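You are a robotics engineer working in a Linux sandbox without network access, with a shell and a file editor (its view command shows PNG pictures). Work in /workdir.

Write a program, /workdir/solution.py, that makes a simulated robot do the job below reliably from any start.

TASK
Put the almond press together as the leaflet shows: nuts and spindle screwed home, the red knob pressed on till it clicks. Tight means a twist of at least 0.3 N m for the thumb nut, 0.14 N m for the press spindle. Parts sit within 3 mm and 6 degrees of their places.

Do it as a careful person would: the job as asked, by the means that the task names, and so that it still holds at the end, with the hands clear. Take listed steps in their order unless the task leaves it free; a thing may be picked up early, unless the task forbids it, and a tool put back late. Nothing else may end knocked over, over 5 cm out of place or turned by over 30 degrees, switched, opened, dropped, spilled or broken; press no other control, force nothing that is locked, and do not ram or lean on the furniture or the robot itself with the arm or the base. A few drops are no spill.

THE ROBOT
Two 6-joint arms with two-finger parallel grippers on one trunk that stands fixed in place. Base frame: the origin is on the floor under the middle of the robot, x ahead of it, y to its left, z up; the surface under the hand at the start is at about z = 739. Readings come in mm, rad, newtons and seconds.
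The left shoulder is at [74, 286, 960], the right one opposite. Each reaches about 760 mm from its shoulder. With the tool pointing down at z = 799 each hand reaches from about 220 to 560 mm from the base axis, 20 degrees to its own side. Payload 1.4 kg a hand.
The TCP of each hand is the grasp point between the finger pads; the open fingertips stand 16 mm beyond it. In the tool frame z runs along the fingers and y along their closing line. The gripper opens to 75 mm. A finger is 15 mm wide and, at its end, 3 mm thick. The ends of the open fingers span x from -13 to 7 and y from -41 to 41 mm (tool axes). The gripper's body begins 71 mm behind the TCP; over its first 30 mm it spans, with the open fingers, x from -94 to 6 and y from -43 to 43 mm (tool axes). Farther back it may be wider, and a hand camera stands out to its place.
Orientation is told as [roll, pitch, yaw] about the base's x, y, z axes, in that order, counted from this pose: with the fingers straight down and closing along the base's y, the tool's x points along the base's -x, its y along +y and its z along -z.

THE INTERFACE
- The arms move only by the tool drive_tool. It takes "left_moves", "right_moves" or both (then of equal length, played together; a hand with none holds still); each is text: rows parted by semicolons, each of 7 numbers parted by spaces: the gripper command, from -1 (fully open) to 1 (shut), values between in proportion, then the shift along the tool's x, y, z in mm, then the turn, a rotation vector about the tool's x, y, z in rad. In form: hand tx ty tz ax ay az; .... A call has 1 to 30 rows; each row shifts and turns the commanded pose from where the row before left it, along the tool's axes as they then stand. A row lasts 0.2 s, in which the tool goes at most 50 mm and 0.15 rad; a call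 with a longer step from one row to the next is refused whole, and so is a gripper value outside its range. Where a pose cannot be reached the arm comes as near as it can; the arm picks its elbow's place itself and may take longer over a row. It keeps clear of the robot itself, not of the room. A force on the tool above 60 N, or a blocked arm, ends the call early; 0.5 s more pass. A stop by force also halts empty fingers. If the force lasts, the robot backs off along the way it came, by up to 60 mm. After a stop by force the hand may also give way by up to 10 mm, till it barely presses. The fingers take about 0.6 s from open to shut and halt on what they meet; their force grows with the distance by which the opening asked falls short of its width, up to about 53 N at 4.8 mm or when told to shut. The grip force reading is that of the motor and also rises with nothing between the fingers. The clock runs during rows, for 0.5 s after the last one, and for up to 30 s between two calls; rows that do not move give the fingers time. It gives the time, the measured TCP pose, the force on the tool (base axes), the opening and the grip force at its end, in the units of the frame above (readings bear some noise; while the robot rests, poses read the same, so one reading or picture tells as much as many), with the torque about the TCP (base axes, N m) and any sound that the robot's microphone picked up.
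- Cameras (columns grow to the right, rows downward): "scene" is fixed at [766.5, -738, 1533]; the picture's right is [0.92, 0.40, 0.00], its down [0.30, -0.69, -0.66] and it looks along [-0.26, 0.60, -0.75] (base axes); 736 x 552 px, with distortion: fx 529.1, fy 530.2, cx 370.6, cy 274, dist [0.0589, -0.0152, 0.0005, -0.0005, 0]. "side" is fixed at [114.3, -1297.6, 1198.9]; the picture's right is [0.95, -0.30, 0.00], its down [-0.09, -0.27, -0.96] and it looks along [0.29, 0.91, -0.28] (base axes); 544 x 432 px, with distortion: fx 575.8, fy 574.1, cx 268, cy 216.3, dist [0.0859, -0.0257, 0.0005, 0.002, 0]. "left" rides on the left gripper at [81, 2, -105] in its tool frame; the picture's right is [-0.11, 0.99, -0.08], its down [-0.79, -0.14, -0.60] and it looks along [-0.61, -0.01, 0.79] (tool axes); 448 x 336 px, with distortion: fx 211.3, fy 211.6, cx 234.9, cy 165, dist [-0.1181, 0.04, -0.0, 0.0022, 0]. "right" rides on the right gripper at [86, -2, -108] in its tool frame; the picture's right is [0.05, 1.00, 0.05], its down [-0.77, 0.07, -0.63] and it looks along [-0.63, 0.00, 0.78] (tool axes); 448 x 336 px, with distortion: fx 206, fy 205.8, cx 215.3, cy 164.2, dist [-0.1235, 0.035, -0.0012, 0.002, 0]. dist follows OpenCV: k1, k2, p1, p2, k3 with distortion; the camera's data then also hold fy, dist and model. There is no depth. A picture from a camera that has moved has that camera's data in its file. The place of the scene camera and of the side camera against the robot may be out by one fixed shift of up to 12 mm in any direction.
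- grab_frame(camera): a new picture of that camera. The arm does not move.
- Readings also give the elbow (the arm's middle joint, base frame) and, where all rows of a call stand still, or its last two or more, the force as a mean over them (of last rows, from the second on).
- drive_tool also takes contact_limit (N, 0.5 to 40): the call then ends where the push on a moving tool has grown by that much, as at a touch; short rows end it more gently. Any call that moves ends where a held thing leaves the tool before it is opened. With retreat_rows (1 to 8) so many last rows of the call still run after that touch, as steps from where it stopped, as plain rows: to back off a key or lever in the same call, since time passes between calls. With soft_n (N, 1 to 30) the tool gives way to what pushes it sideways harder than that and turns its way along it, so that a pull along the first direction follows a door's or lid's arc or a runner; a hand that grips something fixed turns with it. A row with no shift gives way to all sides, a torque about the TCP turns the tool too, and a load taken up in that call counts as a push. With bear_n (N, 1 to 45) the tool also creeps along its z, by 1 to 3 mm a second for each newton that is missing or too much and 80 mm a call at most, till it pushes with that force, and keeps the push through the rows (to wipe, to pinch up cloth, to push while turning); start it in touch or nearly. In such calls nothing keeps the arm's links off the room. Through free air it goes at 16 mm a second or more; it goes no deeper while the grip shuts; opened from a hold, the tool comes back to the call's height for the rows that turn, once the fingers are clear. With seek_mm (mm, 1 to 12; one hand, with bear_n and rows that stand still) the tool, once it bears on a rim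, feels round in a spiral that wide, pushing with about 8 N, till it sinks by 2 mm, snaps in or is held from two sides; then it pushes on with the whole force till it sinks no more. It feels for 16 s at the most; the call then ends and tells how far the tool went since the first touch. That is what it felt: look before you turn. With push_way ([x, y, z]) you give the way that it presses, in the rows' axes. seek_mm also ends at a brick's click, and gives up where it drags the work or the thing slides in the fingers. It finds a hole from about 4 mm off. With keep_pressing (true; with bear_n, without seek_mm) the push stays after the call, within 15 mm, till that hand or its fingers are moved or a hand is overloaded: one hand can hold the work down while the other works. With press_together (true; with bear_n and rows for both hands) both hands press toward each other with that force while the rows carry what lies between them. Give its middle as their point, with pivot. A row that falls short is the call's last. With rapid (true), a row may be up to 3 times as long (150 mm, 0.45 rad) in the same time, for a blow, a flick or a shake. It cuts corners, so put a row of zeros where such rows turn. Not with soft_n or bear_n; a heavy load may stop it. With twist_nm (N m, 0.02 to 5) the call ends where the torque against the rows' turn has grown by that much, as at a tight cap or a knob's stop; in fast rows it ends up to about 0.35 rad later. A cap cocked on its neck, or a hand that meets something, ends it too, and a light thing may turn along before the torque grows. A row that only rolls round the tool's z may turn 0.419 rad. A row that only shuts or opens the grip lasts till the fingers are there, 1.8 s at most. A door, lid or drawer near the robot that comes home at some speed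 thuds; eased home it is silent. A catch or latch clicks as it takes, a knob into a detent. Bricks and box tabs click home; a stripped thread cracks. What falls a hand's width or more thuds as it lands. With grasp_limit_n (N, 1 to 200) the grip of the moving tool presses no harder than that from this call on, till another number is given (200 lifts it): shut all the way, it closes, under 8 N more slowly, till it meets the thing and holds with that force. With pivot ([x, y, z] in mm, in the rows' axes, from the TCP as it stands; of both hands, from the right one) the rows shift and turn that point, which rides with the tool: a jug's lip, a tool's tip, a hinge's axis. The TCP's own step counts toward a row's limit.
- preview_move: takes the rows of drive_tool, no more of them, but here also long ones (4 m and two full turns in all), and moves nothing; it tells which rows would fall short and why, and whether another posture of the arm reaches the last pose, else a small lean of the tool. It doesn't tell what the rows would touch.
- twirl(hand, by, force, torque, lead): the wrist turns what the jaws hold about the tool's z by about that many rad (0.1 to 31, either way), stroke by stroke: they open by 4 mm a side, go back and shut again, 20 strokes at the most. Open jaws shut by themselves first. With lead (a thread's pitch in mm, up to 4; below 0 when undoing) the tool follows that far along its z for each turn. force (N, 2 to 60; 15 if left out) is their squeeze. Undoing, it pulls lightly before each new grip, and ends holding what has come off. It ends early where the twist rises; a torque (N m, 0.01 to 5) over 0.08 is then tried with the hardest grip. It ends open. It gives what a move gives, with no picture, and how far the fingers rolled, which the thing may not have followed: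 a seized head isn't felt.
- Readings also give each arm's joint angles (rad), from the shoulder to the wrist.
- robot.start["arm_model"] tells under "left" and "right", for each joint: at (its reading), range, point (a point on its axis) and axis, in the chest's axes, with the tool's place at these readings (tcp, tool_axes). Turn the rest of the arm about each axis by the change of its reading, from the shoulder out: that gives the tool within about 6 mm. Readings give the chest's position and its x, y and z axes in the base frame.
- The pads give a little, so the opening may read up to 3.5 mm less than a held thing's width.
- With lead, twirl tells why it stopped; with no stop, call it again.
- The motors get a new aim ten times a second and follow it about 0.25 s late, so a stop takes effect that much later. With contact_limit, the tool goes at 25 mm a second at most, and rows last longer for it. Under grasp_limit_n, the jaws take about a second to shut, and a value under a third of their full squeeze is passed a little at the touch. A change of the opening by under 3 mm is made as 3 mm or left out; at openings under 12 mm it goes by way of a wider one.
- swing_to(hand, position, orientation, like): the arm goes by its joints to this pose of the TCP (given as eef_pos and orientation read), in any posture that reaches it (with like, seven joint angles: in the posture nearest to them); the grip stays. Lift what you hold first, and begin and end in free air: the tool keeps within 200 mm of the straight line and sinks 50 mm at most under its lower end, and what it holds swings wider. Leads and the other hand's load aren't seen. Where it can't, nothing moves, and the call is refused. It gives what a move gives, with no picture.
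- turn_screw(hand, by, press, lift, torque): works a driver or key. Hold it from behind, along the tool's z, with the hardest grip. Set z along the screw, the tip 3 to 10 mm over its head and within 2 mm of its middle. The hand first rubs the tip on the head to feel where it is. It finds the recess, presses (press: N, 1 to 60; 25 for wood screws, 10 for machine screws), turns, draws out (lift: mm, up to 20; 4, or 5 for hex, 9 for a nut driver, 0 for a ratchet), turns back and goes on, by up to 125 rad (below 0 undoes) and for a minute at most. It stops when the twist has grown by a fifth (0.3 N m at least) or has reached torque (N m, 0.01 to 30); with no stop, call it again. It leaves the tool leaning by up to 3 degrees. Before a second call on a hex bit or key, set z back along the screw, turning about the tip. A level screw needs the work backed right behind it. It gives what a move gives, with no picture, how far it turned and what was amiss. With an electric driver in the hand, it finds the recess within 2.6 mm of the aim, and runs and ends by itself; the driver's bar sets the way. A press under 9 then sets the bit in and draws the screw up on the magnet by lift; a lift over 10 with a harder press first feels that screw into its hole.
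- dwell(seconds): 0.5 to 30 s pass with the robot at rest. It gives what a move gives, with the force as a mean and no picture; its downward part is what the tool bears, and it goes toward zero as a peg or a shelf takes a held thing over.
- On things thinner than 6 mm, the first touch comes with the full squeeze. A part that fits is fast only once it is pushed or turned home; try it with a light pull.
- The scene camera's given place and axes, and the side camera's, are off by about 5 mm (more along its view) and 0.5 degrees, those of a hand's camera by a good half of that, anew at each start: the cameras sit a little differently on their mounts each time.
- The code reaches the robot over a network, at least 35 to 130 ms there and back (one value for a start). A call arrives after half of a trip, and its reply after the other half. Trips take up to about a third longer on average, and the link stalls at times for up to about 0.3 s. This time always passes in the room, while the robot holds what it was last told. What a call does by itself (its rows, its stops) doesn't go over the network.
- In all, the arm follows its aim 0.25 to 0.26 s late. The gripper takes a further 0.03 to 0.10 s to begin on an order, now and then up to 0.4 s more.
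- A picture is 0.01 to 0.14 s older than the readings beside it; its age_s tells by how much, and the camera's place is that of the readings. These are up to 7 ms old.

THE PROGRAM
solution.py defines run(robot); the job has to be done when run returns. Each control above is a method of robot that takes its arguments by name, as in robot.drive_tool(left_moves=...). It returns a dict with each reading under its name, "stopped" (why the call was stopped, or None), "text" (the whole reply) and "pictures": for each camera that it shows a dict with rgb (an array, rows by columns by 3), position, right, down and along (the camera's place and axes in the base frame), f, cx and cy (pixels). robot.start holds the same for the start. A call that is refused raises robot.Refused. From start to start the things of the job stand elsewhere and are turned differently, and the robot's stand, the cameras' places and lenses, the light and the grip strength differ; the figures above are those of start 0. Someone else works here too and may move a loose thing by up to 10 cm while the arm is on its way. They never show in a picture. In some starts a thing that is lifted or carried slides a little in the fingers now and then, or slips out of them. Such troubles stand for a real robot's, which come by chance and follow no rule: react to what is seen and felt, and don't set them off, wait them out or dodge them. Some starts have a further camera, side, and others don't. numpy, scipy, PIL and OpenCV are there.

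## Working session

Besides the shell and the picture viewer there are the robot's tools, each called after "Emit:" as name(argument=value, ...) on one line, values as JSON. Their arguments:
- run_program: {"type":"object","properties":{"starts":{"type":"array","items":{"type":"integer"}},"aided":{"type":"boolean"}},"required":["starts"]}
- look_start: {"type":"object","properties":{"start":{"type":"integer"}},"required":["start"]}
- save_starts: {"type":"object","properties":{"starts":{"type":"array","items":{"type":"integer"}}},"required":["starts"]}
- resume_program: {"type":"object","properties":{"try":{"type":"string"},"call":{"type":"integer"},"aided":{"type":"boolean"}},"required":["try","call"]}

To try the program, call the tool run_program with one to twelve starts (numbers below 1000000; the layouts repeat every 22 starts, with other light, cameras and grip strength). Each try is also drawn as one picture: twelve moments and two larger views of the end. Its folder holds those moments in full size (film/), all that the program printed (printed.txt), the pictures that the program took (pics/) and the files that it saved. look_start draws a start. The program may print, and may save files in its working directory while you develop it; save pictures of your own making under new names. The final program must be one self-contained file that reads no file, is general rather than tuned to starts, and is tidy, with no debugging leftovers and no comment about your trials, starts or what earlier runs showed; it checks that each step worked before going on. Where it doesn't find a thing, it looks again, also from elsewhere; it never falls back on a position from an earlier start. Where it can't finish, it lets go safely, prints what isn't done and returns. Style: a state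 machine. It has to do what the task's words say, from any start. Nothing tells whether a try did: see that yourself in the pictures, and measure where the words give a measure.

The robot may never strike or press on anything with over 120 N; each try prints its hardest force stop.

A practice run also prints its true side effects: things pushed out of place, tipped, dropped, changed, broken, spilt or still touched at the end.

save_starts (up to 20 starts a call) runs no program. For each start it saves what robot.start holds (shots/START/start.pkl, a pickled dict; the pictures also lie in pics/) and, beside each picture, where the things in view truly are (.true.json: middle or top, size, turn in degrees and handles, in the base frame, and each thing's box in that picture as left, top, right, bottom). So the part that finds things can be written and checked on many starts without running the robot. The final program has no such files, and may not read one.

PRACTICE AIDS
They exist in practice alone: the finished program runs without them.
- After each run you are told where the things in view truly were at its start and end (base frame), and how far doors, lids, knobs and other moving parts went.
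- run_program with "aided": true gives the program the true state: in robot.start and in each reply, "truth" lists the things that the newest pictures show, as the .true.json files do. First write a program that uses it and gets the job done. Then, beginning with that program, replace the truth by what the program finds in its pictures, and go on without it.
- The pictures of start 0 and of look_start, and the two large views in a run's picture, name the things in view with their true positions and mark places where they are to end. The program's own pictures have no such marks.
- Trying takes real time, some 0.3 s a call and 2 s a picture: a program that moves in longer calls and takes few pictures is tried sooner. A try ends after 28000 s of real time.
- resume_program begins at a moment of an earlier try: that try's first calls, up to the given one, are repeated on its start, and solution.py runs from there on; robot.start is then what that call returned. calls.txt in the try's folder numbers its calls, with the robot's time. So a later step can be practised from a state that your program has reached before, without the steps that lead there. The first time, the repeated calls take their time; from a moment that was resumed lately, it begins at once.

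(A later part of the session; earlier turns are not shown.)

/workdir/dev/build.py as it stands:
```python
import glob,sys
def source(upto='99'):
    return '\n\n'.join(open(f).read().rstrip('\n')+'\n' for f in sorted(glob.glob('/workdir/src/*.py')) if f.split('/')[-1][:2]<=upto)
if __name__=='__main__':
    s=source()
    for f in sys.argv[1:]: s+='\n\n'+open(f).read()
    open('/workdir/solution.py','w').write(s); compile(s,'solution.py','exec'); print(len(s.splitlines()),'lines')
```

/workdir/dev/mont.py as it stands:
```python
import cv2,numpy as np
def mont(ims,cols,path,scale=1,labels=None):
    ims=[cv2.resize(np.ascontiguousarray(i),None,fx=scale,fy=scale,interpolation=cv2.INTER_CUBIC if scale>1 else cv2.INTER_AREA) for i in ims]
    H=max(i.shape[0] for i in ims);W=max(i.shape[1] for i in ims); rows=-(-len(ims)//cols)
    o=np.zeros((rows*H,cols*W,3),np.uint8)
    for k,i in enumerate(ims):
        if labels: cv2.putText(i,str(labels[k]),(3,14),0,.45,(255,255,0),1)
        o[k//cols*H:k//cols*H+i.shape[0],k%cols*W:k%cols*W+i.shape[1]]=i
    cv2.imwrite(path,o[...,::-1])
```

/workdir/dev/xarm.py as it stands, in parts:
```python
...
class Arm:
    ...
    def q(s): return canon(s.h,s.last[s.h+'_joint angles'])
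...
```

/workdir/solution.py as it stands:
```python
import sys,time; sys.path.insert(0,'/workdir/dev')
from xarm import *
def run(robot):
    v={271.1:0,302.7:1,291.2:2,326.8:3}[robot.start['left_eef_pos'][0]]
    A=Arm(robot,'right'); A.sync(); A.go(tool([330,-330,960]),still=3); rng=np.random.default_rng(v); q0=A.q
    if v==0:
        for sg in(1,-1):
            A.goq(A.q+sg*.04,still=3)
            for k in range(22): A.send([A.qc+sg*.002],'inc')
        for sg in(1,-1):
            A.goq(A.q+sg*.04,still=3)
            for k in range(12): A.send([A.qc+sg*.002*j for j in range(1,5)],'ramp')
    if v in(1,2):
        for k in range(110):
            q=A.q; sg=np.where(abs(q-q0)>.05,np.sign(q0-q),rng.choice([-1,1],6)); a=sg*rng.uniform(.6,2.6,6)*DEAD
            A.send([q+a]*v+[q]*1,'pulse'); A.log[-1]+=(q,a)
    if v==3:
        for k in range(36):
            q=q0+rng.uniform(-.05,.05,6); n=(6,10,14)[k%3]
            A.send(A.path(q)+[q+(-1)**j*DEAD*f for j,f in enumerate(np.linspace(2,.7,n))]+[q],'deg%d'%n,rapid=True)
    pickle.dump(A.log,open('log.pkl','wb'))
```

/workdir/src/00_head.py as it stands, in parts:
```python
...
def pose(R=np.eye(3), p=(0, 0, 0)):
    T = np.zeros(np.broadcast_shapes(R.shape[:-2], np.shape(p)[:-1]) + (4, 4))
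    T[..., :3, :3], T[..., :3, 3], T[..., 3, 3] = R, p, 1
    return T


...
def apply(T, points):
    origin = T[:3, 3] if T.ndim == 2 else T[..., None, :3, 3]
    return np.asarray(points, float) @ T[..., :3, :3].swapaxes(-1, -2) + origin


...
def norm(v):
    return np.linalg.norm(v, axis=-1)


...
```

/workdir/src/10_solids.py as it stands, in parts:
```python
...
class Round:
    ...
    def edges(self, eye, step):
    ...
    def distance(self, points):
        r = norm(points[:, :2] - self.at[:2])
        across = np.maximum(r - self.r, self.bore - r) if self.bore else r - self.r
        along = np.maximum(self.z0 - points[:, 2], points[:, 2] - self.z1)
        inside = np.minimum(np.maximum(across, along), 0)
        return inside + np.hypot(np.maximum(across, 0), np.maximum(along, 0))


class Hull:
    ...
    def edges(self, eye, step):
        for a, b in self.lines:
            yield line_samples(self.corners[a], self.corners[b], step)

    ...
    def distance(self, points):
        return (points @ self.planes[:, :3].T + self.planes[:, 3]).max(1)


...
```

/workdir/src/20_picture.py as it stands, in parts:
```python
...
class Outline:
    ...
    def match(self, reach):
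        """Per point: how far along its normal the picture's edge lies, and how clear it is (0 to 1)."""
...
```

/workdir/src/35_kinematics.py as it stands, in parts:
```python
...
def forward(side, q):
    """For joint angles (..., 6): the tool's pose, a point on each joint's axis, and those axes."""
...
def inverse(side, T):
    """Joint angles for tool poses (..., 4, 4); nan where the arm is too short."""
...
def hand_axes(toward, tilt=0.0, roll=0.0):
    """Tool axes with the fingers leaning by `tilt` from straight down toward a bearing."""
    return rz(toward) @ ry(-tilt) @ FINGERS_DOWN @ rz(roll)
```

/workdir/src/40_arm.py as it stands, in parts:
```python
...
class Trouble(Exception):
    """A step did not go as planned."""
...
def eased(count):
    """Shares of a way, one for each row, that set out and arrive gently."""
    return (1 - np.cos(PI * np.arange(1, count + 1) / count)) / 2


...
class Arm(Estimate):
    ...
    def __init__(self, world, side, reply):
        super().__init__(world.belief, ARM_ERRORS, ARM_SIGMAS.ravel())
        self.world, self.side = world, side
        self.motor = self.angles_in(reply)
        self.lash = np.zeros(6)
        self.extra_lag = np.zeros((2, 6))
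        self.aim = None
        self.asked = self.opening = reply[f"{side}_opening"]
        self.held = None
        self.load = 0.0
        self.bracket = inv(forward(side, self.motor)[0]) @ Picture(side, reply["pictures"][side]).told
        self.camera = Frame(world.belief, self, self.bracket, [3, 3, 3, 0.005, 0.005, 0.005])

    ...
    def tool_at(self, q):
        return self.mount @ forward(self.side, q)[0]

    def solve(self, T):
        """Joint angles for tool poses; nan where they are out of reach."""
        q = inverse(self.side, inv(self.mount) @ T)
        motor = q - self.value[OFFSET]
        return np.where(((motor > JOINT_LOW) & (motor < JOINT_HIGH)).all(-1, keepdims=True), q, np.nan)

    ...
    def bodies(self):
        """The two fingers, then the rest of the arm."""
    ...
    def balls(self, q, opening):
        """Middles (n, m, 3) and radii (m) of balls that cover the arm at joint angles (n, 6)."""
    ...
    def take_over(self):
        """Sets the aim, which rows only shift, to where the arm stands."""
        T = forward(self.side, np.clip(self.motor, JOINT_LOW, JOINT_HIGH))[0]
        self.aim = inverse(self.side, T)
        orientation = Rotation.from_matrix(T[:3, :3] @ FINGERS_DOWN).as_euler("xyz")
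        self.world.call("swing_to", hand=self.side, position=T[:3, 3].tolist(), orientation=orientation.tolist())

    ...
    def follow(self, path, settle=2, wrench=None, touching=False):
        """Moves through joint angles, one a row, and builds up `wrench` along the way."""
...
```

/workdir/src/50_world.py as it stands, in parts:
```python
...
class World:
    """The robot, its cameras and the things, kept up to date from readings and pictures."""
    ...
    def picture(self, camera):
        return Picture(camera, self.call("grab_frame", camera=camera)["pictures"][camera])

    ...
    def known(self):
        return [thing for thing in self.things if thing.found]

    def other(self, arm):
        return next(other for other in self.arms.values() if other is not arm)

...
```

```bash
cd /workdir && cat > src/55_routes.py <<'E'
# ---------------------------------------------------------------- getting about

class Space:
    """What one arm has to keep clear of."""

    def __init__(self, arm, but=(), extra=(), alone=False):
        world = arm.world
        self.arm, self.level = arm, world.level
        self.bodies = [thing.body() for thing in world.known() if thing not in but and thing is not arm.held]
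        self.bodies += [STAND, *extra, *([] if alone else world.other(arm).bodies())]

    def gaps(self, middles, radii):
        """For each set of balls, its least distance to anything, up to 40 mm."""
        gaps = np.minimum(middles[..., 2] - self.level, radii + 40)
        for body in self.bodies:
            near = norm(middles - body.middle) < body.extent + gaps
            if near.any():
                gaps[near] = np.minimum(gaps[near], body.distance(middles[near]))
        return (gaps - radii).min(-1)

    def clearance(self, path, opening=None):
        """The same for the arm, with what it holds, at each of some joint angles."""
        arm = self.arm
        gaps = self.gaps(*arm.balls(path, arm.opening if opening is None else opening))
        if arm.held:
            cargo = arm.held.body(arm.held.value).edges(np.array([300.0, 200.0, -100.0]), 14.0)[0]
            gaps = np.minimum(gaps, self.gaps(apply(arm.tool_at(path), cargo), np.zeros(len(cargo))))
        return gaps


def tucked(bearing_out, roll=0.0):
    """Joint angles with the hand drawn in, high above everything on the table."""
    return np.array([bearing_out, -0.3, 1.78, 1.3, 0.0, roll])


def raised(q, by):
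    return np.clip(q + by * np.array([0, -1, 0.35, 0.65, 0, 0]), JOINT_LOW + 0.05, JOINT_HIGH - 0.05)


def paced(side, corners):
    """A path through joint angles, one point for each row, and how far (mm) the hand has come at each."""
    fine = np.vstack([np.linspace(a, b, 12) for a, b in zip(corners, corners[1:])])
    T, points, _ = forward(side, fine)
    turning = norm(np.diff(T[:, :3, :3], axis=0).reshape(-1, 9)) / math.sqrt(2)
    steps = np.max([norm(np.diff(T[:, :3, 3], axis=0)), norm(np.diff(points[:, 3], axis=0)), 250 * turning,
                    250 * abs(np.diff(fine, axis=0)).max(1)], axis=0)
    lengths = np.concatenate([[0], np.cumsum(steps)])
    come = lengths[-1] * eased(3 + int(lengths[-1] / 21))
    return np.column_stack([np.interp(come, lengths, joint) for joint in fine.T]), come


def travel(arm, goal, margin=25.0):
    """Takes the arm to joint angles by the shortest way found that keeps clear."""
    space, start, rng = Space(arm), arm.q, arm.world.rng
    if abs(goal - start).max() < 0.015:
        return

    def ways_out(q):
        lifts = [[raised(q, by)] for by in (0.12, 0.25, 0.45, 0.7)]
        return [[], *lifts, *(lift + [tucked(q[0], q[5])] for lift in [[], lifts[1]])]

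    ways = [[start, *out, *back[::-1], goal] for out in ways_out(start) for back in ways_out(goal)]
    ways.sort(key=lambda way: norm(np.diff(way, axis=0) * [2, 2, 1.5, 1, 1, 0.3]).sum())
    for _ in range(80):
        corners = [raised(q + rng.normal(0, 0.2, 6), rng.uniform(0, 0.7)) for q in (start, goal)]
        ways.append([start, *corners, goal])
    first, last = space.clearance(np.array([start, goal]))
    best, least_lack = None, 12.0
    for way in ways:
        path, come = paced(arm.side, way)
        gaps = space.clearance(path)
        lack = (np.minimum(margin, np.minimum(first + 0.2 * come, last + 0.2 * (come[-1] - come))) - gaps).max()
        if lack < least_lack and gaps.min() > min(first - 1, last - 1, 6):
            best, least_lack = path, lack
            if lack < 2:
                break
    if best is None:
        raise Trouble(f"no clear way for the {arm.side} arm")
    arm.follow(best)


def tuck(arm):
    travel(arm, tucked(-0.2 * np.sign(SHOULDER[arm.side][1])))
E
cat > dev/harness.py <<'E'
"""Development wrapper: logs calls, counts them, prints unusual reply lines."""
import pickle,time,re
USUAL=re.compile(r'^(t:|left_|right_|chest |left joints allow|right joints allow)')
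class Logged:
    def __init__(s,robot,n=0):
        s.r=robot; s.start=robot.start; s.Refused=robot.Refused; s.n=n; s.log=[('start',{},robot.start)]; s.truth=robot.start.get('truth'); s.keep=False; s.last=robot.start
    def __getstate__(s): return {'n':s.n}
    def __setstate__(s,d): s.__dict__.update(d)
    def __getattr__(s,name):
        if name.startswith('__') or name=='r': raise AttributeError(name)
        f=getattr(s.r,name)
        def g(**kw):
            s.n+=1
            try: r=f(**kw)
            except s.Refused as e: print('  REFUSED',s.n,name,e,flush=True); raise
            if name!='grab_frame':
                s.last=r
                odd=[l for l in r['text'].splitlines() if l.strip() and not USUAL.match(l)]
                if odd: print('  [%d %s]'%(s.n,name),' | '.join(odd)[:400],flush=True)
            if r.get('truth'): s.truth=r['truth']
            s.log.append((name,kw,r if s.keep else {k:v for k,v in r.items() if k!='pictures'}))
            return r
        return g
    def dump(s): pickle.dump(s.log,open('log.pkl','wb'))
E
cat > dev/x_survey.py <<'E'
import sys; sys.path.insert(0,'/workdir/dev')
from harness import Logged
VIEWS = [((290, 290, 1015), 0.0, 0.05), ((300, 270, 1020), 1.2, 0.1), ((400, 290, 1050), 0.45, 0.4), ((390, 190, 1050), -0.35, 0.45), ((270, 150, 1015), -1.1, 0.05)]
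def run(robot):
    R=Logged(robot); R.keep=True; w=World(R)
    for a in w.arms.values(): a.take_over()
    try:
        for a in w.arms.values(): tuck(a); print(((a.q-tucked(a.q[0]))*1e3).round(),a.T[:3,3])
        for c in w.fixed: w.picture(c)
        for a in w.arms.values():
            s=np.sign(SHOULDER[a.side][1])
            for p,to,ti in VIEWS:
                T=pose(hand_axes(s*to,ti),np.array(p)*[1,s,1]); q=a.solve(T)
                if np.isnan(q).any(): print('no',p,inverse(a.side,T)); continue
                travel(a,q); print(((a.q-q)*1e3).round(),gap(a.T,T)[:3].round(1)); w.picture(a.side)
            if a.side=='right':
                travel(a,tucked(1.15)); w.picture('scene')
            tuck(a)
    finally: R.dump()
E
python3 dev/build.py dev/x_survey.py; python3 - <<'E'
import sys; sys.path.insert(0,'/workdir')
from solution import *
print(forward('left',tucked(-.2))[0].round(2))
for p,to,ti in VIEWS: print(inverse('left',pose(hand_axes(to,ti),p)).round(2))
E
```

```text
1142 lines
[[-9.2000e-01  2.0000e-01  3.5000e-01  2.7990e+02]
 [ 1.9000e-01  9.8000e-01 -7.0000e-02  2.5542e+02]
 [-3.5000e-01  0.0000e+00 -9.4000e-01  1.0539e+03]
 [ 0.0000e+00  0.0000e+00  0.0000e+00  1.0000e+00]]
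[-0.04 -0.03  1.71  1.41 -0.   -0.04]
[-0.02 -0.08  1.73  1.46 -0.09 -1.22]
[-0.06  0.11  1.43  1.25 -0.19 -0.48]
[-0.32  0.07  1.49  1.13  0.01  0.03]
[-0.68  0.06  1.61  1.42  0.02  0.42]
```

Emit:
run_program(starts=[44,45,46,47,48,49], aided=true)

```text
start 44: the program crashed; ended at 2 s after 3 calls; force stops 0; side effects: none; picture: runs/007_start44/film.png
truly, at the start (base frame, mm): press base middle [476.0, -94.0, 839.0], turned -166.0 degrees; catch cup middle [309.0, -40.0, 757.0], turned 131.0 degrees; cup strainer middle [254.0, 220.0, 752.0], turned -147.0 degrees; drip pan middle [413.0, 134.0, 751.0], turned -70.0 degrees; sieve plate middle [290.0, 366.0, 749.0], turned 52.0 degrees; pulp basket middle [429.0, 373.0, 768.0], turned -8.0 degrees; press ram middle [589.0, 248.0, 772.0], turned -91.0 degrees; thrust cap middle [691.0, -434.0, 746.0], turned -46.0 degrees; press yoke middle [465.0, -355.0, 749.0], turned -73.0 degrees; spacer tube middle [585.0, -302.0, 794.0], turned -168.0 degrees; spacer tube middle [590.0, -365.0, 794.0], turned -8.0 degrees; press spindle middle [643.0, -157.0, 750.0], turned -49.0 degrees; press knob middle [372.0, -398.0, 747.0], turned 142.0 degrees; thumb nut middle [377.0, -314.0, 747.0], turned 87.0 degrees; thumb nut middle [576.0, -518.0, 747.0], turned 36.0 degrees
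truly, at the end (base frame, mm): press base middle [476.0, -94.0, 839.0], turned -166.0 degrees; catch cup middle [309.0, -40.0, 757.0], turned 131.0 degrees; cup strainer middle [254.0, 220.0, 752.0], turned -147.0 degrees; drip pan middle [413.0, 134.0, 751.0], turned -70.0 degrees; sieve plate middle [290.0, 366.0, 749.0], turned 52.0 degrees; pulp basket middle [429.0, 373.0, 768.0], turned -8.0 degrees; press ram middle [589.0, 248.0, 772.0], turned -91.0 degrees; thrust cap middle [691.0, -434.0, 746.0], turned -46.0 degrees; press yoke middle [465.0, -355.0, 749.0], turned -73.0 degrees; spacer tube middle [585.0, -302.0, 794.0], turned -168.0 degrees; spacer tube middle [590.0, -365.0, 794.0], turned -8.0 degrees; press spindle middle [643.0, -157.0, 750.0], turned -49.0 degrees; press knob middle [372.0, -398.0, 747.0], turned 142.0 degrees; thumb nut middle [377.0, -314.0, 747.0], turned 87.0 degrees; thumb nut middle [576.0, -518.0, 747.0], turned 36.0 degrees
  REFUSED 3 drive_tool -1.002667 is not a number from -1 to 1
Traceback (most recent call last):
  File "solution.py", line 939, in call
    reply = getattr(self.robot, control)(**arguments)
  File "/workdir/dev/harness.py", line 14, in g
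    try: r=f(**kw)
           ~^^^^^^
Refused: -1.002667 is not a number from -1 to 1

The above exception was the direct cause of the following exception:

Traceback (most recent call last):
  File "solution.py", line 1131, in run
    for a in w.arms.values(): tuck(a); print(((a.q-tucked(a.q[0]))*1e3).round(),a.T[:3,3])
                              ~~~~^^^
  File "solution.py", line 1121, in tuck
    travel(arm, tucked(-0.2 * np.sign(SHOULDER[arm.side][1])))
    ~~~~~~^^^^^^^^^^^^^^^^^^^^^^^^^^^^^^^^^^^^^^^^^^^^^^^^^^^^
  File "solution.py", line 1117, in travel
    arm.follow(best)
    ~~~~~~~~~~^^^^^^
  File "solution.py", line 788, in follow
    self.send(aims + aims[-1:] * settle)
    ~~~~~~~~~^^^^^^^^^^^^^^^^^^^^^^^^^^^
  File "solution.py", line 772, in send
    reply = self.world.call("drive_tool", **{f"{self.side}_moves": "; ".join(texts)}, **options)
  File "solution.py", line 941, in call
    raise Trouble(f"{control} was refused: {refusal}") from refusal
<run_path>.Trouble: drive_tool was refused: -1.002667 is not a number from -1 to 1

start 45: the program ran to its end; ended at 58 s after 30 calls; force stops 0; side effects: none; picture: runs/007_start45/film.png
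truly, at the start (base frame, mm): press base middle [517.0, -262.0, 846.0], turned 79.0 degrees; catch cup middle [276.0, -217.0, 764.0], turned -13.0 degrees; cup strainer middle [500.0, 150.0, 758.0], turned -10.0 degrees; drip pan middle [450.0, -29.0, 757.0], turned -118.0 degrees; sieve plate middle [582.0, 246.0, 755.0], turned 28.0 degrees; pulp basket middle [659.0, -68.0, 774.0], turned 49.0 degrees; press ram middle [572.0, 74.0, 778.0], turned -34.0 degrees; thrust cap middle [382.0, -457.0, 752.0], turned 163.0 degrees; press yoke middle [225.0, -721.0, 755.0], turned -170.0 degrees; spacer tube middle [577.0, -457.0, 801.0], turned 170.0 degrees; spacer tube middle [571.0, -520.0, 801.0], turned -178.0 degrees; press spindle middle [362.0, -618.0, 756.0], turned 0.0 degrees; press knob middle [314.0, -98.0, 753.0], turned -28.0 degrees; thumb nut middle [248.0, -322.0, 753.0], turned -81.0 degrees; thumb nut middle [413.0, -633.0, 753.0], turned 179.0 degrees; spindle holder middle [571.0, -520.0, 760.0], turned -96.0 degrees
truly, at the end (base frame, mm): press base middle [517.0, -262.0, 846.0], turned 79.0 degrees; catch cup middle [276.0, -217.0, 764.0], turned -13.0 degrees; cup strainer middle [500.0, 150.0, 758.0], turned -10.0 degrees; drip pan middle [450.0, -29.0, 757.0], turned -118.0 degrees; sieve plate middle [582.0, 246.0, 755.0], turned 28.0 degrees; pulp basket middle [659.0, -68.0, 774.0], turned 49.0 degrees; press ram middle [572.0, 74.0, 778.0], turned -34.0 degrees; thrust cap middle [382.0, -457.0, 752.0], turned 163.0 degrees; press yoke middle [225.0, -721.0, 755.0], turned -170.0 degrees; spacer tube middle [577.0, -457.0, 801.0], turned 170.0 degrees; spacer tube middle [571.0, -520.0, 801.0], turned -178.0 degrees; press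 spindle middle [362.0, -618.0, 756.0], turned 0.0 degrees; press knob middle [314.0, -98.0, 753.0], turned -28.0 degrees; thumb nut middle [248.0, -322.0, 753.0], turned -81.0 degrees; thumb nut middle [413.0, -633.0, 753.0], turned 179.0 degrees
[ 0.  3.  5. -3. -6.  4.] [ 279.24767431  257.7556818  1052.07653343]
[ 0.  3.  5. -8.  5. -1.] [ 279.76219038 -254.82345202 1052.14056629]
[-3.  7. -1. -0. 10. -3.] [-0.6  2.5  1.2]
[5. 2. 0. 3. 5. 6.] [ 0.9 -0.3  0.3]
[ -3.  -2.  12. -10.  -2.   5.] [-0.1  0.5  2.3]
[-0. -3. -0.  9. -8. -1.] [ 1.9 -1.8 -0.3]
[ 3. -0. -1. -6. -0. -1.] [-1.8  0.3 -0.2]
[-1.  4.  8. -3. -2. -1.] [0.6 0.1 2.6]
[ 1.  3. -5.  2. -1.  4.] [-0.9 -0.5 -0.6]
[-1.  2.  1.  5. -3. -3.] [1.3 0.1 1.2]
[-0.  6. -4.  0.  2. -0.] [-1.4  0.1  0.7]
[ 4. -4.  1.  0. -2.  5.] [ 1.3 -0.9 -0.7]

start 46: the program ran to its end; ended at 58 s after 30 calls; force stops 0; side effects: none; picture: runs/007_start46/film.png
truly, at the start (base frame, mm): press base middle [475.0, -108.0, 839.0], turned 172.0 degrees; catch cup middle [389.0, 57.0, 761.0], turned 80.0 degrees; cup strainer middle [420.0, -354.0, 755.0], turned 169.0 degrees; drip pan middle [568.0, 121.0, 754.0], turned -88.0 degrees; sieve plate middle [530.0, -548.0, 753.0], turned -9.0 degrees; pulp basket middle [519.0, 394.0, 771.0], turned -90.0 degrees; press ram middle [434.0, 264.0, 774.0], turned -9.0 degrees; thrust cap middle [404.0, -435.0, 749.0], turned -39.0 degrees; press yoke middle [505.0, -384.0, 753.0], turned -89.0 degrees; spacer tube middle [567.0, -352.0, 796.0], turned -137.0 degrees; spacer tube middle [572.0, -412.0, 796.0], turned -29.0 degrees; press spindle middle [657.0, -293.0, 753.0], turned 155.0 degrees; press knob middle [343.0, -477.0, 750.0], turned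 59.0 degrees; thumb nut middle [308.0, 344.0, 751.0], turned -178.0 degrees; thumb nut middle [363.0, 133.0, 751.0], turned -94.0 degrees; spindle holder middle [572.0, -412.0, 757.0], turned -85.0 degrees
truly, at the end (base frame, mm): press base middle [475.0, -108.0, 839.0], turned 172.0 degrees; catch cup middle [389.0, 57.0, 761.0], turned 80.0 degrees; cup strainer middle [420.0, -354.0, 755.0], turned 169.0 degrees; drip pan middle [568.0, 121.0, 754.0], turned -88.0 degrees; sieve plate middle [530.0, -548.0, 753.0], turned -9.0 degrees; pulp basket middle [519.0, 394.0, 771.0], turned -90.0 degrees; press ram middle [434.0, 264.0, 774.0], turned -9.0 degrees; thrust cap middle [404.0, -435.0, 749.0], turned -39.0 degrees; press yoke middle [505.0, -384.0, 753.0], turned -89.0 degrees; spacer tube middle [567.0, -352.0, 796.0], turned -137.0 degrees; spacer tube middle [572.0, -412.0, 796.0], turned -29.0 degrees; press spindle middle [657.0, -293.0, 753.0], turned 155.0 degrees; press knob middle [343.0, -477.0, 750.0], turned 59.0 degrees; thumb nut middle [308.0, 344.0, 751.0], turned -178.0 degrees; thumb nut middle [363.0, 133.0, 751.0], turned -94.0 degrees; spindle holder middle [572.0, -412.0, 757.0], turned -85.0 degrees
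[ 0. -1.  9. -4. -3.  3.] [ 278.05336917  256.57691299 1051.7110646 ]
[ 0.  8. -5. -5.  2. -3.] [ 281.45595726 -255.49791902 1054.07902386]
[ 1.  2.  9. -4. -1.  1.] [ 0.7 -0.6  2.5]
[-2.  3. -8.  5.  3. -3.] [-0.6  1.1 -1.3]
[-5.  5. -4.  0. -2. -2.] [-1.   1.5  0.3]
[ 5. -1.  7. -2.  1.  2.] [ 0.2 -1.7  1.4]
[-2. -9.  3.  0.  1. -2.] [ 1.5 -0.1 -1.5]
[ 0. -4. 16.  1. -0. -1.] [3.8 0.1 2.4]
[ 4. -5.  7.  3.  2.  3.] [ 2.4 -0.6  0.5]
[ 0.  4. -1. -7. -5. -1.] [-2.1 -1.1  0.9]
[-7. -3.  5. -1. -3.  0.] [0.2 2.1 0.6]
[ 4. -1.  0.  0.  2.  3.] [ 0.6 -0.6 -0.1]

start 47: the program ran to its end; ended at 57 s after 30 calls; force stops 0; side effects: none; picture: runs/007_start47/film.png
truly, at the start (base frame, mm): press base middle [553.0, -74.0, 845.0], turned -110.0 degrees; catch cup middle [381.0, -170.0, 766.0], turned -98.0 degrees; cup strainer middle [326.0, -82.0, 760.0], turned -78.0 degrees; drip pan middle [467.0, 135.0, 759.0], turned 99.0 degrees; sieve plate middle [411.0, -385.0, 758.0], turned 162.0 degrees; pulp basket middle [618.0, 157.0, 776.0], turned 115.0 degrees; press ram middle [502.0, 266.0, 780.0], turned -46.0 degrees; thrust cap middle [308.0, -347.0, 755.0], turned -19.0 degrees; press yoke middle [676.0, -282.0, 758.0], turned -97.0 degrees; spacer tube middle [530.0, -224.0, 802.0], turned -154.0 degrees; spacer tube middle [516.0, -283.0, 802.0], turned 45.0 degrees; press spindle middle [291.0, -298.0, 759.0], turned 129.0 degrees; press knob middle [443.0, 442.0, 756.0], turned 80.0 degrees; thumb nut middle [383.0, -9.0, 756.0], turned 142.0 degrees; thumb nut middle [289.0, -199.0, 756.0], turned -12.0 degrees; spindle holder middle [516.0, -283.0, 762.0], turned -103.0 degrees
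truly, at the end (base frame, mm): press base middle [553.0, -74.0, 845.0], turned -110.0 degrees; catch cup middle [381.0, -170.0, 766.0], turned -98.0 degrees; cup strainer middle [326.0, -82.0, 760.0], turned -78.0 degrees; drip pan middle [467.0, 135.0, 759.0], turned 99.0 degrees; sieve plate middle [411.0, -385.0, 758.0], turned 162.0 degrees; pulp basket middle [618.0, 157.0, 776.0], turned 115.0 degrees; press ram middle [502.0, 266.0, 780.0], turned -46.0 degrees; thrust cap middle [308.0, -347.0, 755.0], turned -19.0 degrees; press yoke middle [676.0, -282.0, 758.0], turned -97.0 degrees; spacer tube middle [530.0, -224.0, 802.0], turned -154.0 degrees; spacer tube middle [516.0, -283.0, 802.0], turned 45.0 degrees; press spindle middle [291.0, -298.0, 759.0], turned 129.0 degrees; press knob middle [443.0, 442.0, 756.0], turned 80.0 degrees; thumb nut middle [383.0, -9.0, 756.0], turned 142.0 degrees; thumb nut middle [289.0, -199.0, 756.0], turned -12.0 degrees; spindle holder middle [516.0, -283.0, 762.0], turned -103.0 degrees
[ 0.  4.  5. -5. -2. -1.] [ 279.36912016  255.73698312 1051.87980719]
[ 0.  0.  2. -7.  4. -2.] [ 280.05494863 -255.76100722 1053.6465    ]
[-3.  5.  1.  3. -1. -1.] [0.7 0.5 1.3]
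[ 0. -3.  2.  1. -3. -3.] [ 0.7 -0.5 -0. ]
[-2.  6. -4.  0.  3. -4.] [-1.3  1.5  0.9]
[ 4. -1.  6. -3.  4.  5.] [ 0.1 -1.   1.2]
[  1.   4. -10.   5.   0.  -2.] [-0.9  0.4 -1.4]
[ 6.  1.  4.  5. -2.  4.] [ 1.9 -1.8  0.8]
[-4.  2. -1.  5.  0.  4.] [0.6 1.  0.2]
[-2.  1.  3.  3. -3. -0.] [1.  0.4 1.4]
[-0. -0.  3.  1.  0.  0.] [0.5 0.3 0.7]
[ 0. -3.  0. -3. -4.  5.] [ 0.3 -1.  -0.4]

start 48: the program ran to its end; ended at 58 s after 30 calls; force stops 0; side effects: none; picture: runs/007_start48/film.png
truly, at the start (base frame, mm): press base middle [508.0, 49.0, 836.0], turned -89.0 degrees; catch cup middle [565.0, 258.0, 756.0], turned 115.0 degrees; cup strainer middle [285.0, 363.0, 750.0], turned -156.0 degrees; drip pan middle [522.0, 390.0, 749.0], turned -87.0 degrees; sieve plate middle [332.0, 118.0, 747.0], turned 99.0 degrees; pulp basket middle [417.0, 273.0, 766.0], turned -117.0 degrees; press ram middle [433.0, 511.0, 770.0], turned 76.0 degrees; thrust cap middle [440.0, -295.0, 744.0], turned 170.0 degrees; press yoke middle [351.0, -349.0, 747.0], turned 155.0 degrees; spacer tube middle [445.0, -136.0, 792.0], turned 146.0 degrees; spacer tube middle [478.0, -188.0, 792.0], turned 117.0 degrees; press spindle middle [685.0, -138.0, 748.0], turned -73.0 degrees; press knob middle [262.0, -38.0, 745.0], turned -22.0 degrees; thumb nut middle [346.0, -242.0, 745.0], turned 110.0 degrees; thumb nut middle [396.0, -95.0, 745.0], turned -117.0 degrees; spindle holder middle [478.0, -188.0, 752.0], turned -58.0 degrees
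truly, at the end (base frame, mm): press base middle [508.0, 49.0, 836.0], turned -89.0 degrees; catch cup middle [565.0, 258.0, 756.0], turned 115.0 degrees; cup strainer middle [285.0, 363.0, 750.0], turned -156.0 degrees; drip pan middle [522.0, 390.0, 749.0], turned -87.0 degrees; sieve plate middle [332.0, 118.0, 747.0], turned 99.0 degrees; pulp basket middle [417.0, 273.0, 766.0], turned -117.0 degrees; press ram middle [433.0, 511.0, 770.0], turned 76.0 degrees; thrust cap middle [440.0, -295.0, 744.0], turned 170.0 degrees; press yoke middle [351.0, -349.0, 747.0], turned 155.0 degrees; spacer tube middle [445.0, -136.0, 792.0], turned 146.0 degrees; spacer tube middle [478.0, -188.0, 792.0], turned 117.0 degrees; press spindle middle [685.0, -138.0, 748.0], turned -73.0 degrees; press knob middle [262.0, -38.0, 745.0], turned -22.0 degrees; thumb nut middle [346.0, -242.0, 745.0], turned 110.0 degrees; thumb nut middle [396.0, -95.0, 745.0], turned -117.0 degrees; spindle holder middle [478.0, -188.0, 752.0], turned -58.0 degrees
[ 0.  4. -1.  2.  2.  0.] [ 278.56823271  255.34035372 1053.49911125]
[ 0.  6.  0.  2. -1.  7.] [ 278.55245421 -255.28530084 1052.59265044]
[-1.  7.  2. -3. -3. -1.] [-0.7 -0.3  2.1]
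[ 4. -2.  4.  2.  3.  4.] [ 1.3 -0.6  0.4]
[-1.  2.  3. -6.  0.  2.] [-1.   0.3  1.4]
[-1.  4. -1.  4.  1. -0.] [0.4 0.4 1.2]
[-0. -4.  4. -2.  2.  0.] [ 0.7 -0.1 -0.1]
[ 3.  6.  3. -3.  0.  1.] [-0.5 -0.8  2.1]
[-2. -4.  3.  0.  1. -4.] [ 1.1  0.8 -0. ]
[-2.  5. -6.  2. -1. -5.] [-0.9  0.5 -0. ]
[ 2.  3.  1. -3.  3.  1.] [-0.6 -0.4  1.1]
[ 1. -3. -2.  2. -4.  0.] [ 0.7 -0.6 -1.2]

start 49: the program ran to its end; ended at 58 s after 30 calls; force stops 0; side effects: none; picture: runs/007_start49/film.png
truly, at the start (base frame, mm): press base middle [502.0, -216.0, 833.0], turned 64.0 degrees; catch cup middle [441.0, 117.0, 753.0], turned 74.0 degrees; cup strainer middle [387.0, -603.0, 747.0], turned -143.0 degrees; drip pan middle [607.0, -15.0, 746.0], turned 62.0 degrees; sieve plate middle [703.0, -413.0, 745.0], turned -81.0 degrees; pulp basket middle [635.0, 140.0, 763.0], turned -16.0 degrees; press ram middle [543.0, 138.0, 767.0], turned 159.0 degrees; thrust cap middle [451.0, -591.0, 742.0], turned 0.0 degrees; press yoke middle [322.0, -302.0, 745.0], turned -94.0 degrees; spacer tube middle [443.0, -391.0, 789.0], turned 45.0 degrees; spacer tube middle [437.0, -452.0, 789.0], turned 133.0 degrees; press spindle middle [216.0, -470.0, 746.0], turned 157.0 degrees; press knob middle [492.0, 363.0, 743.0], turned 162.0 degrees; thumb nut middle [177.0, -568.0, 743.0], turned -132.0 degrees; thumb nut middle [376.0, -44.0, 743.0], turned -35.0 degrees; spindle holder middle [437.0, -452.0, 749.0], turned -95.0 degrees
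truly, at the end (base frame, mm): press base middle [502.0, -216.0, 833.0], turned 64.0 degrees; catch cup middle [441.0, 117.0, 753.0], turned 74.0 degrees; cup strainer middle [387.0, -603.0, 747.0], turned -143.0 degrees; drip pan middle [607.0, -15.0, 746.0], turned 62.0 degrees; sieve plate middle [703.0, -413.0, 745.0], turned -81.0 degrees; pulp basket middle [635.0, 140.0, 763.0], turned -16.0 degrees; press ram middle [543.0, 138.0, 767.0], turned 159.0 degrees; thrust cap middle [451.0, -591.0, 742.0], turned 0.0 degrees; press yoke middle [322.0, -302.0, 745.0], turned -94.0 degrees; spacer tube middle [443.0, -391.0, 789.0], turned 45.0 degrees; spacer tube middle [437.0, -452.0, 789.0], turned 133.0 degrees; press spindle middle [216.0, -470.0, 746.0], turned 157.0 degrees; press knob middle [492.0, 363.0, 743.0], turned 162.0 degrees; thumb nut middle [177.0, -568.0, 743.0], turned -132.0 degrees; thumb nut middle [376.0, -44.0, 743.0], turned -35.0 degrees; spindle holder middle [437.0, -452.0, 749.0], turned -95.0 degrees
[ 0.  3.  2. -5. -5. -1.] [ 279.56194463  254.90283293 1052.91999704]
[  0.   5.   2.  -6. -11.   4.] [ 279.87282449 -254.00416104 1052.59582576]
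[8. 3. 0. 5. 7. 2.] [ 1.1 -0.8  0.5]
[ 2. -0.  1.  2. -2. -4.] [ 0.5 -0.7  0.2]
[ 1. -3.  5.  1. -1.  2.] [ 1.3 -0.6  0.4]
[-6. -6.  9. -8. -6. -2.] [0.7 0.9 0.4]
[-0.  4. -4. -6.  7.  2.] [-1.1  2.4  0.3]
[4. 5. 6. 1. 5. 1.] [1.3 0.1 2.3]
[-1. -5.  8.  5. -5. -1.] [ 3.3 -0.5  0.6]
[ 5. -0.  2. -5.  5.  1.] [-0.9 -1.   0.2]
[-5.  2. -5.  2.  5. -6.] [-1.5  2.5 -0.7]
[ 5.  4. -3.  2.  1.  3.] [ 0.5 -1.3  0.2]
```

```bash
cd /workdir && sed -i 's|        self.asked = self.opening = reply\[f"{side}_opening"\]|        self.asked, self.opening = WIDE_OPEN, reply[f"{side}_opening"]|' src/40_arm.py
python3 -c "
import sys; sys.path.insert(0,'dev')
import pickle,cv2
from mont import mont
L=pickle.load(open('runs/007_start49/log.pkl','rb'))
P=[r['pictures'][k['camera']]['rgb'] for n,k,r in L if n=='grab_frame']
mont([cv2.resize(p,(448,336),interpolation=cv2.INTER_AREA) for p in P][-12:],4,'v/a.png',.95)"
```

```text
(no output)
```

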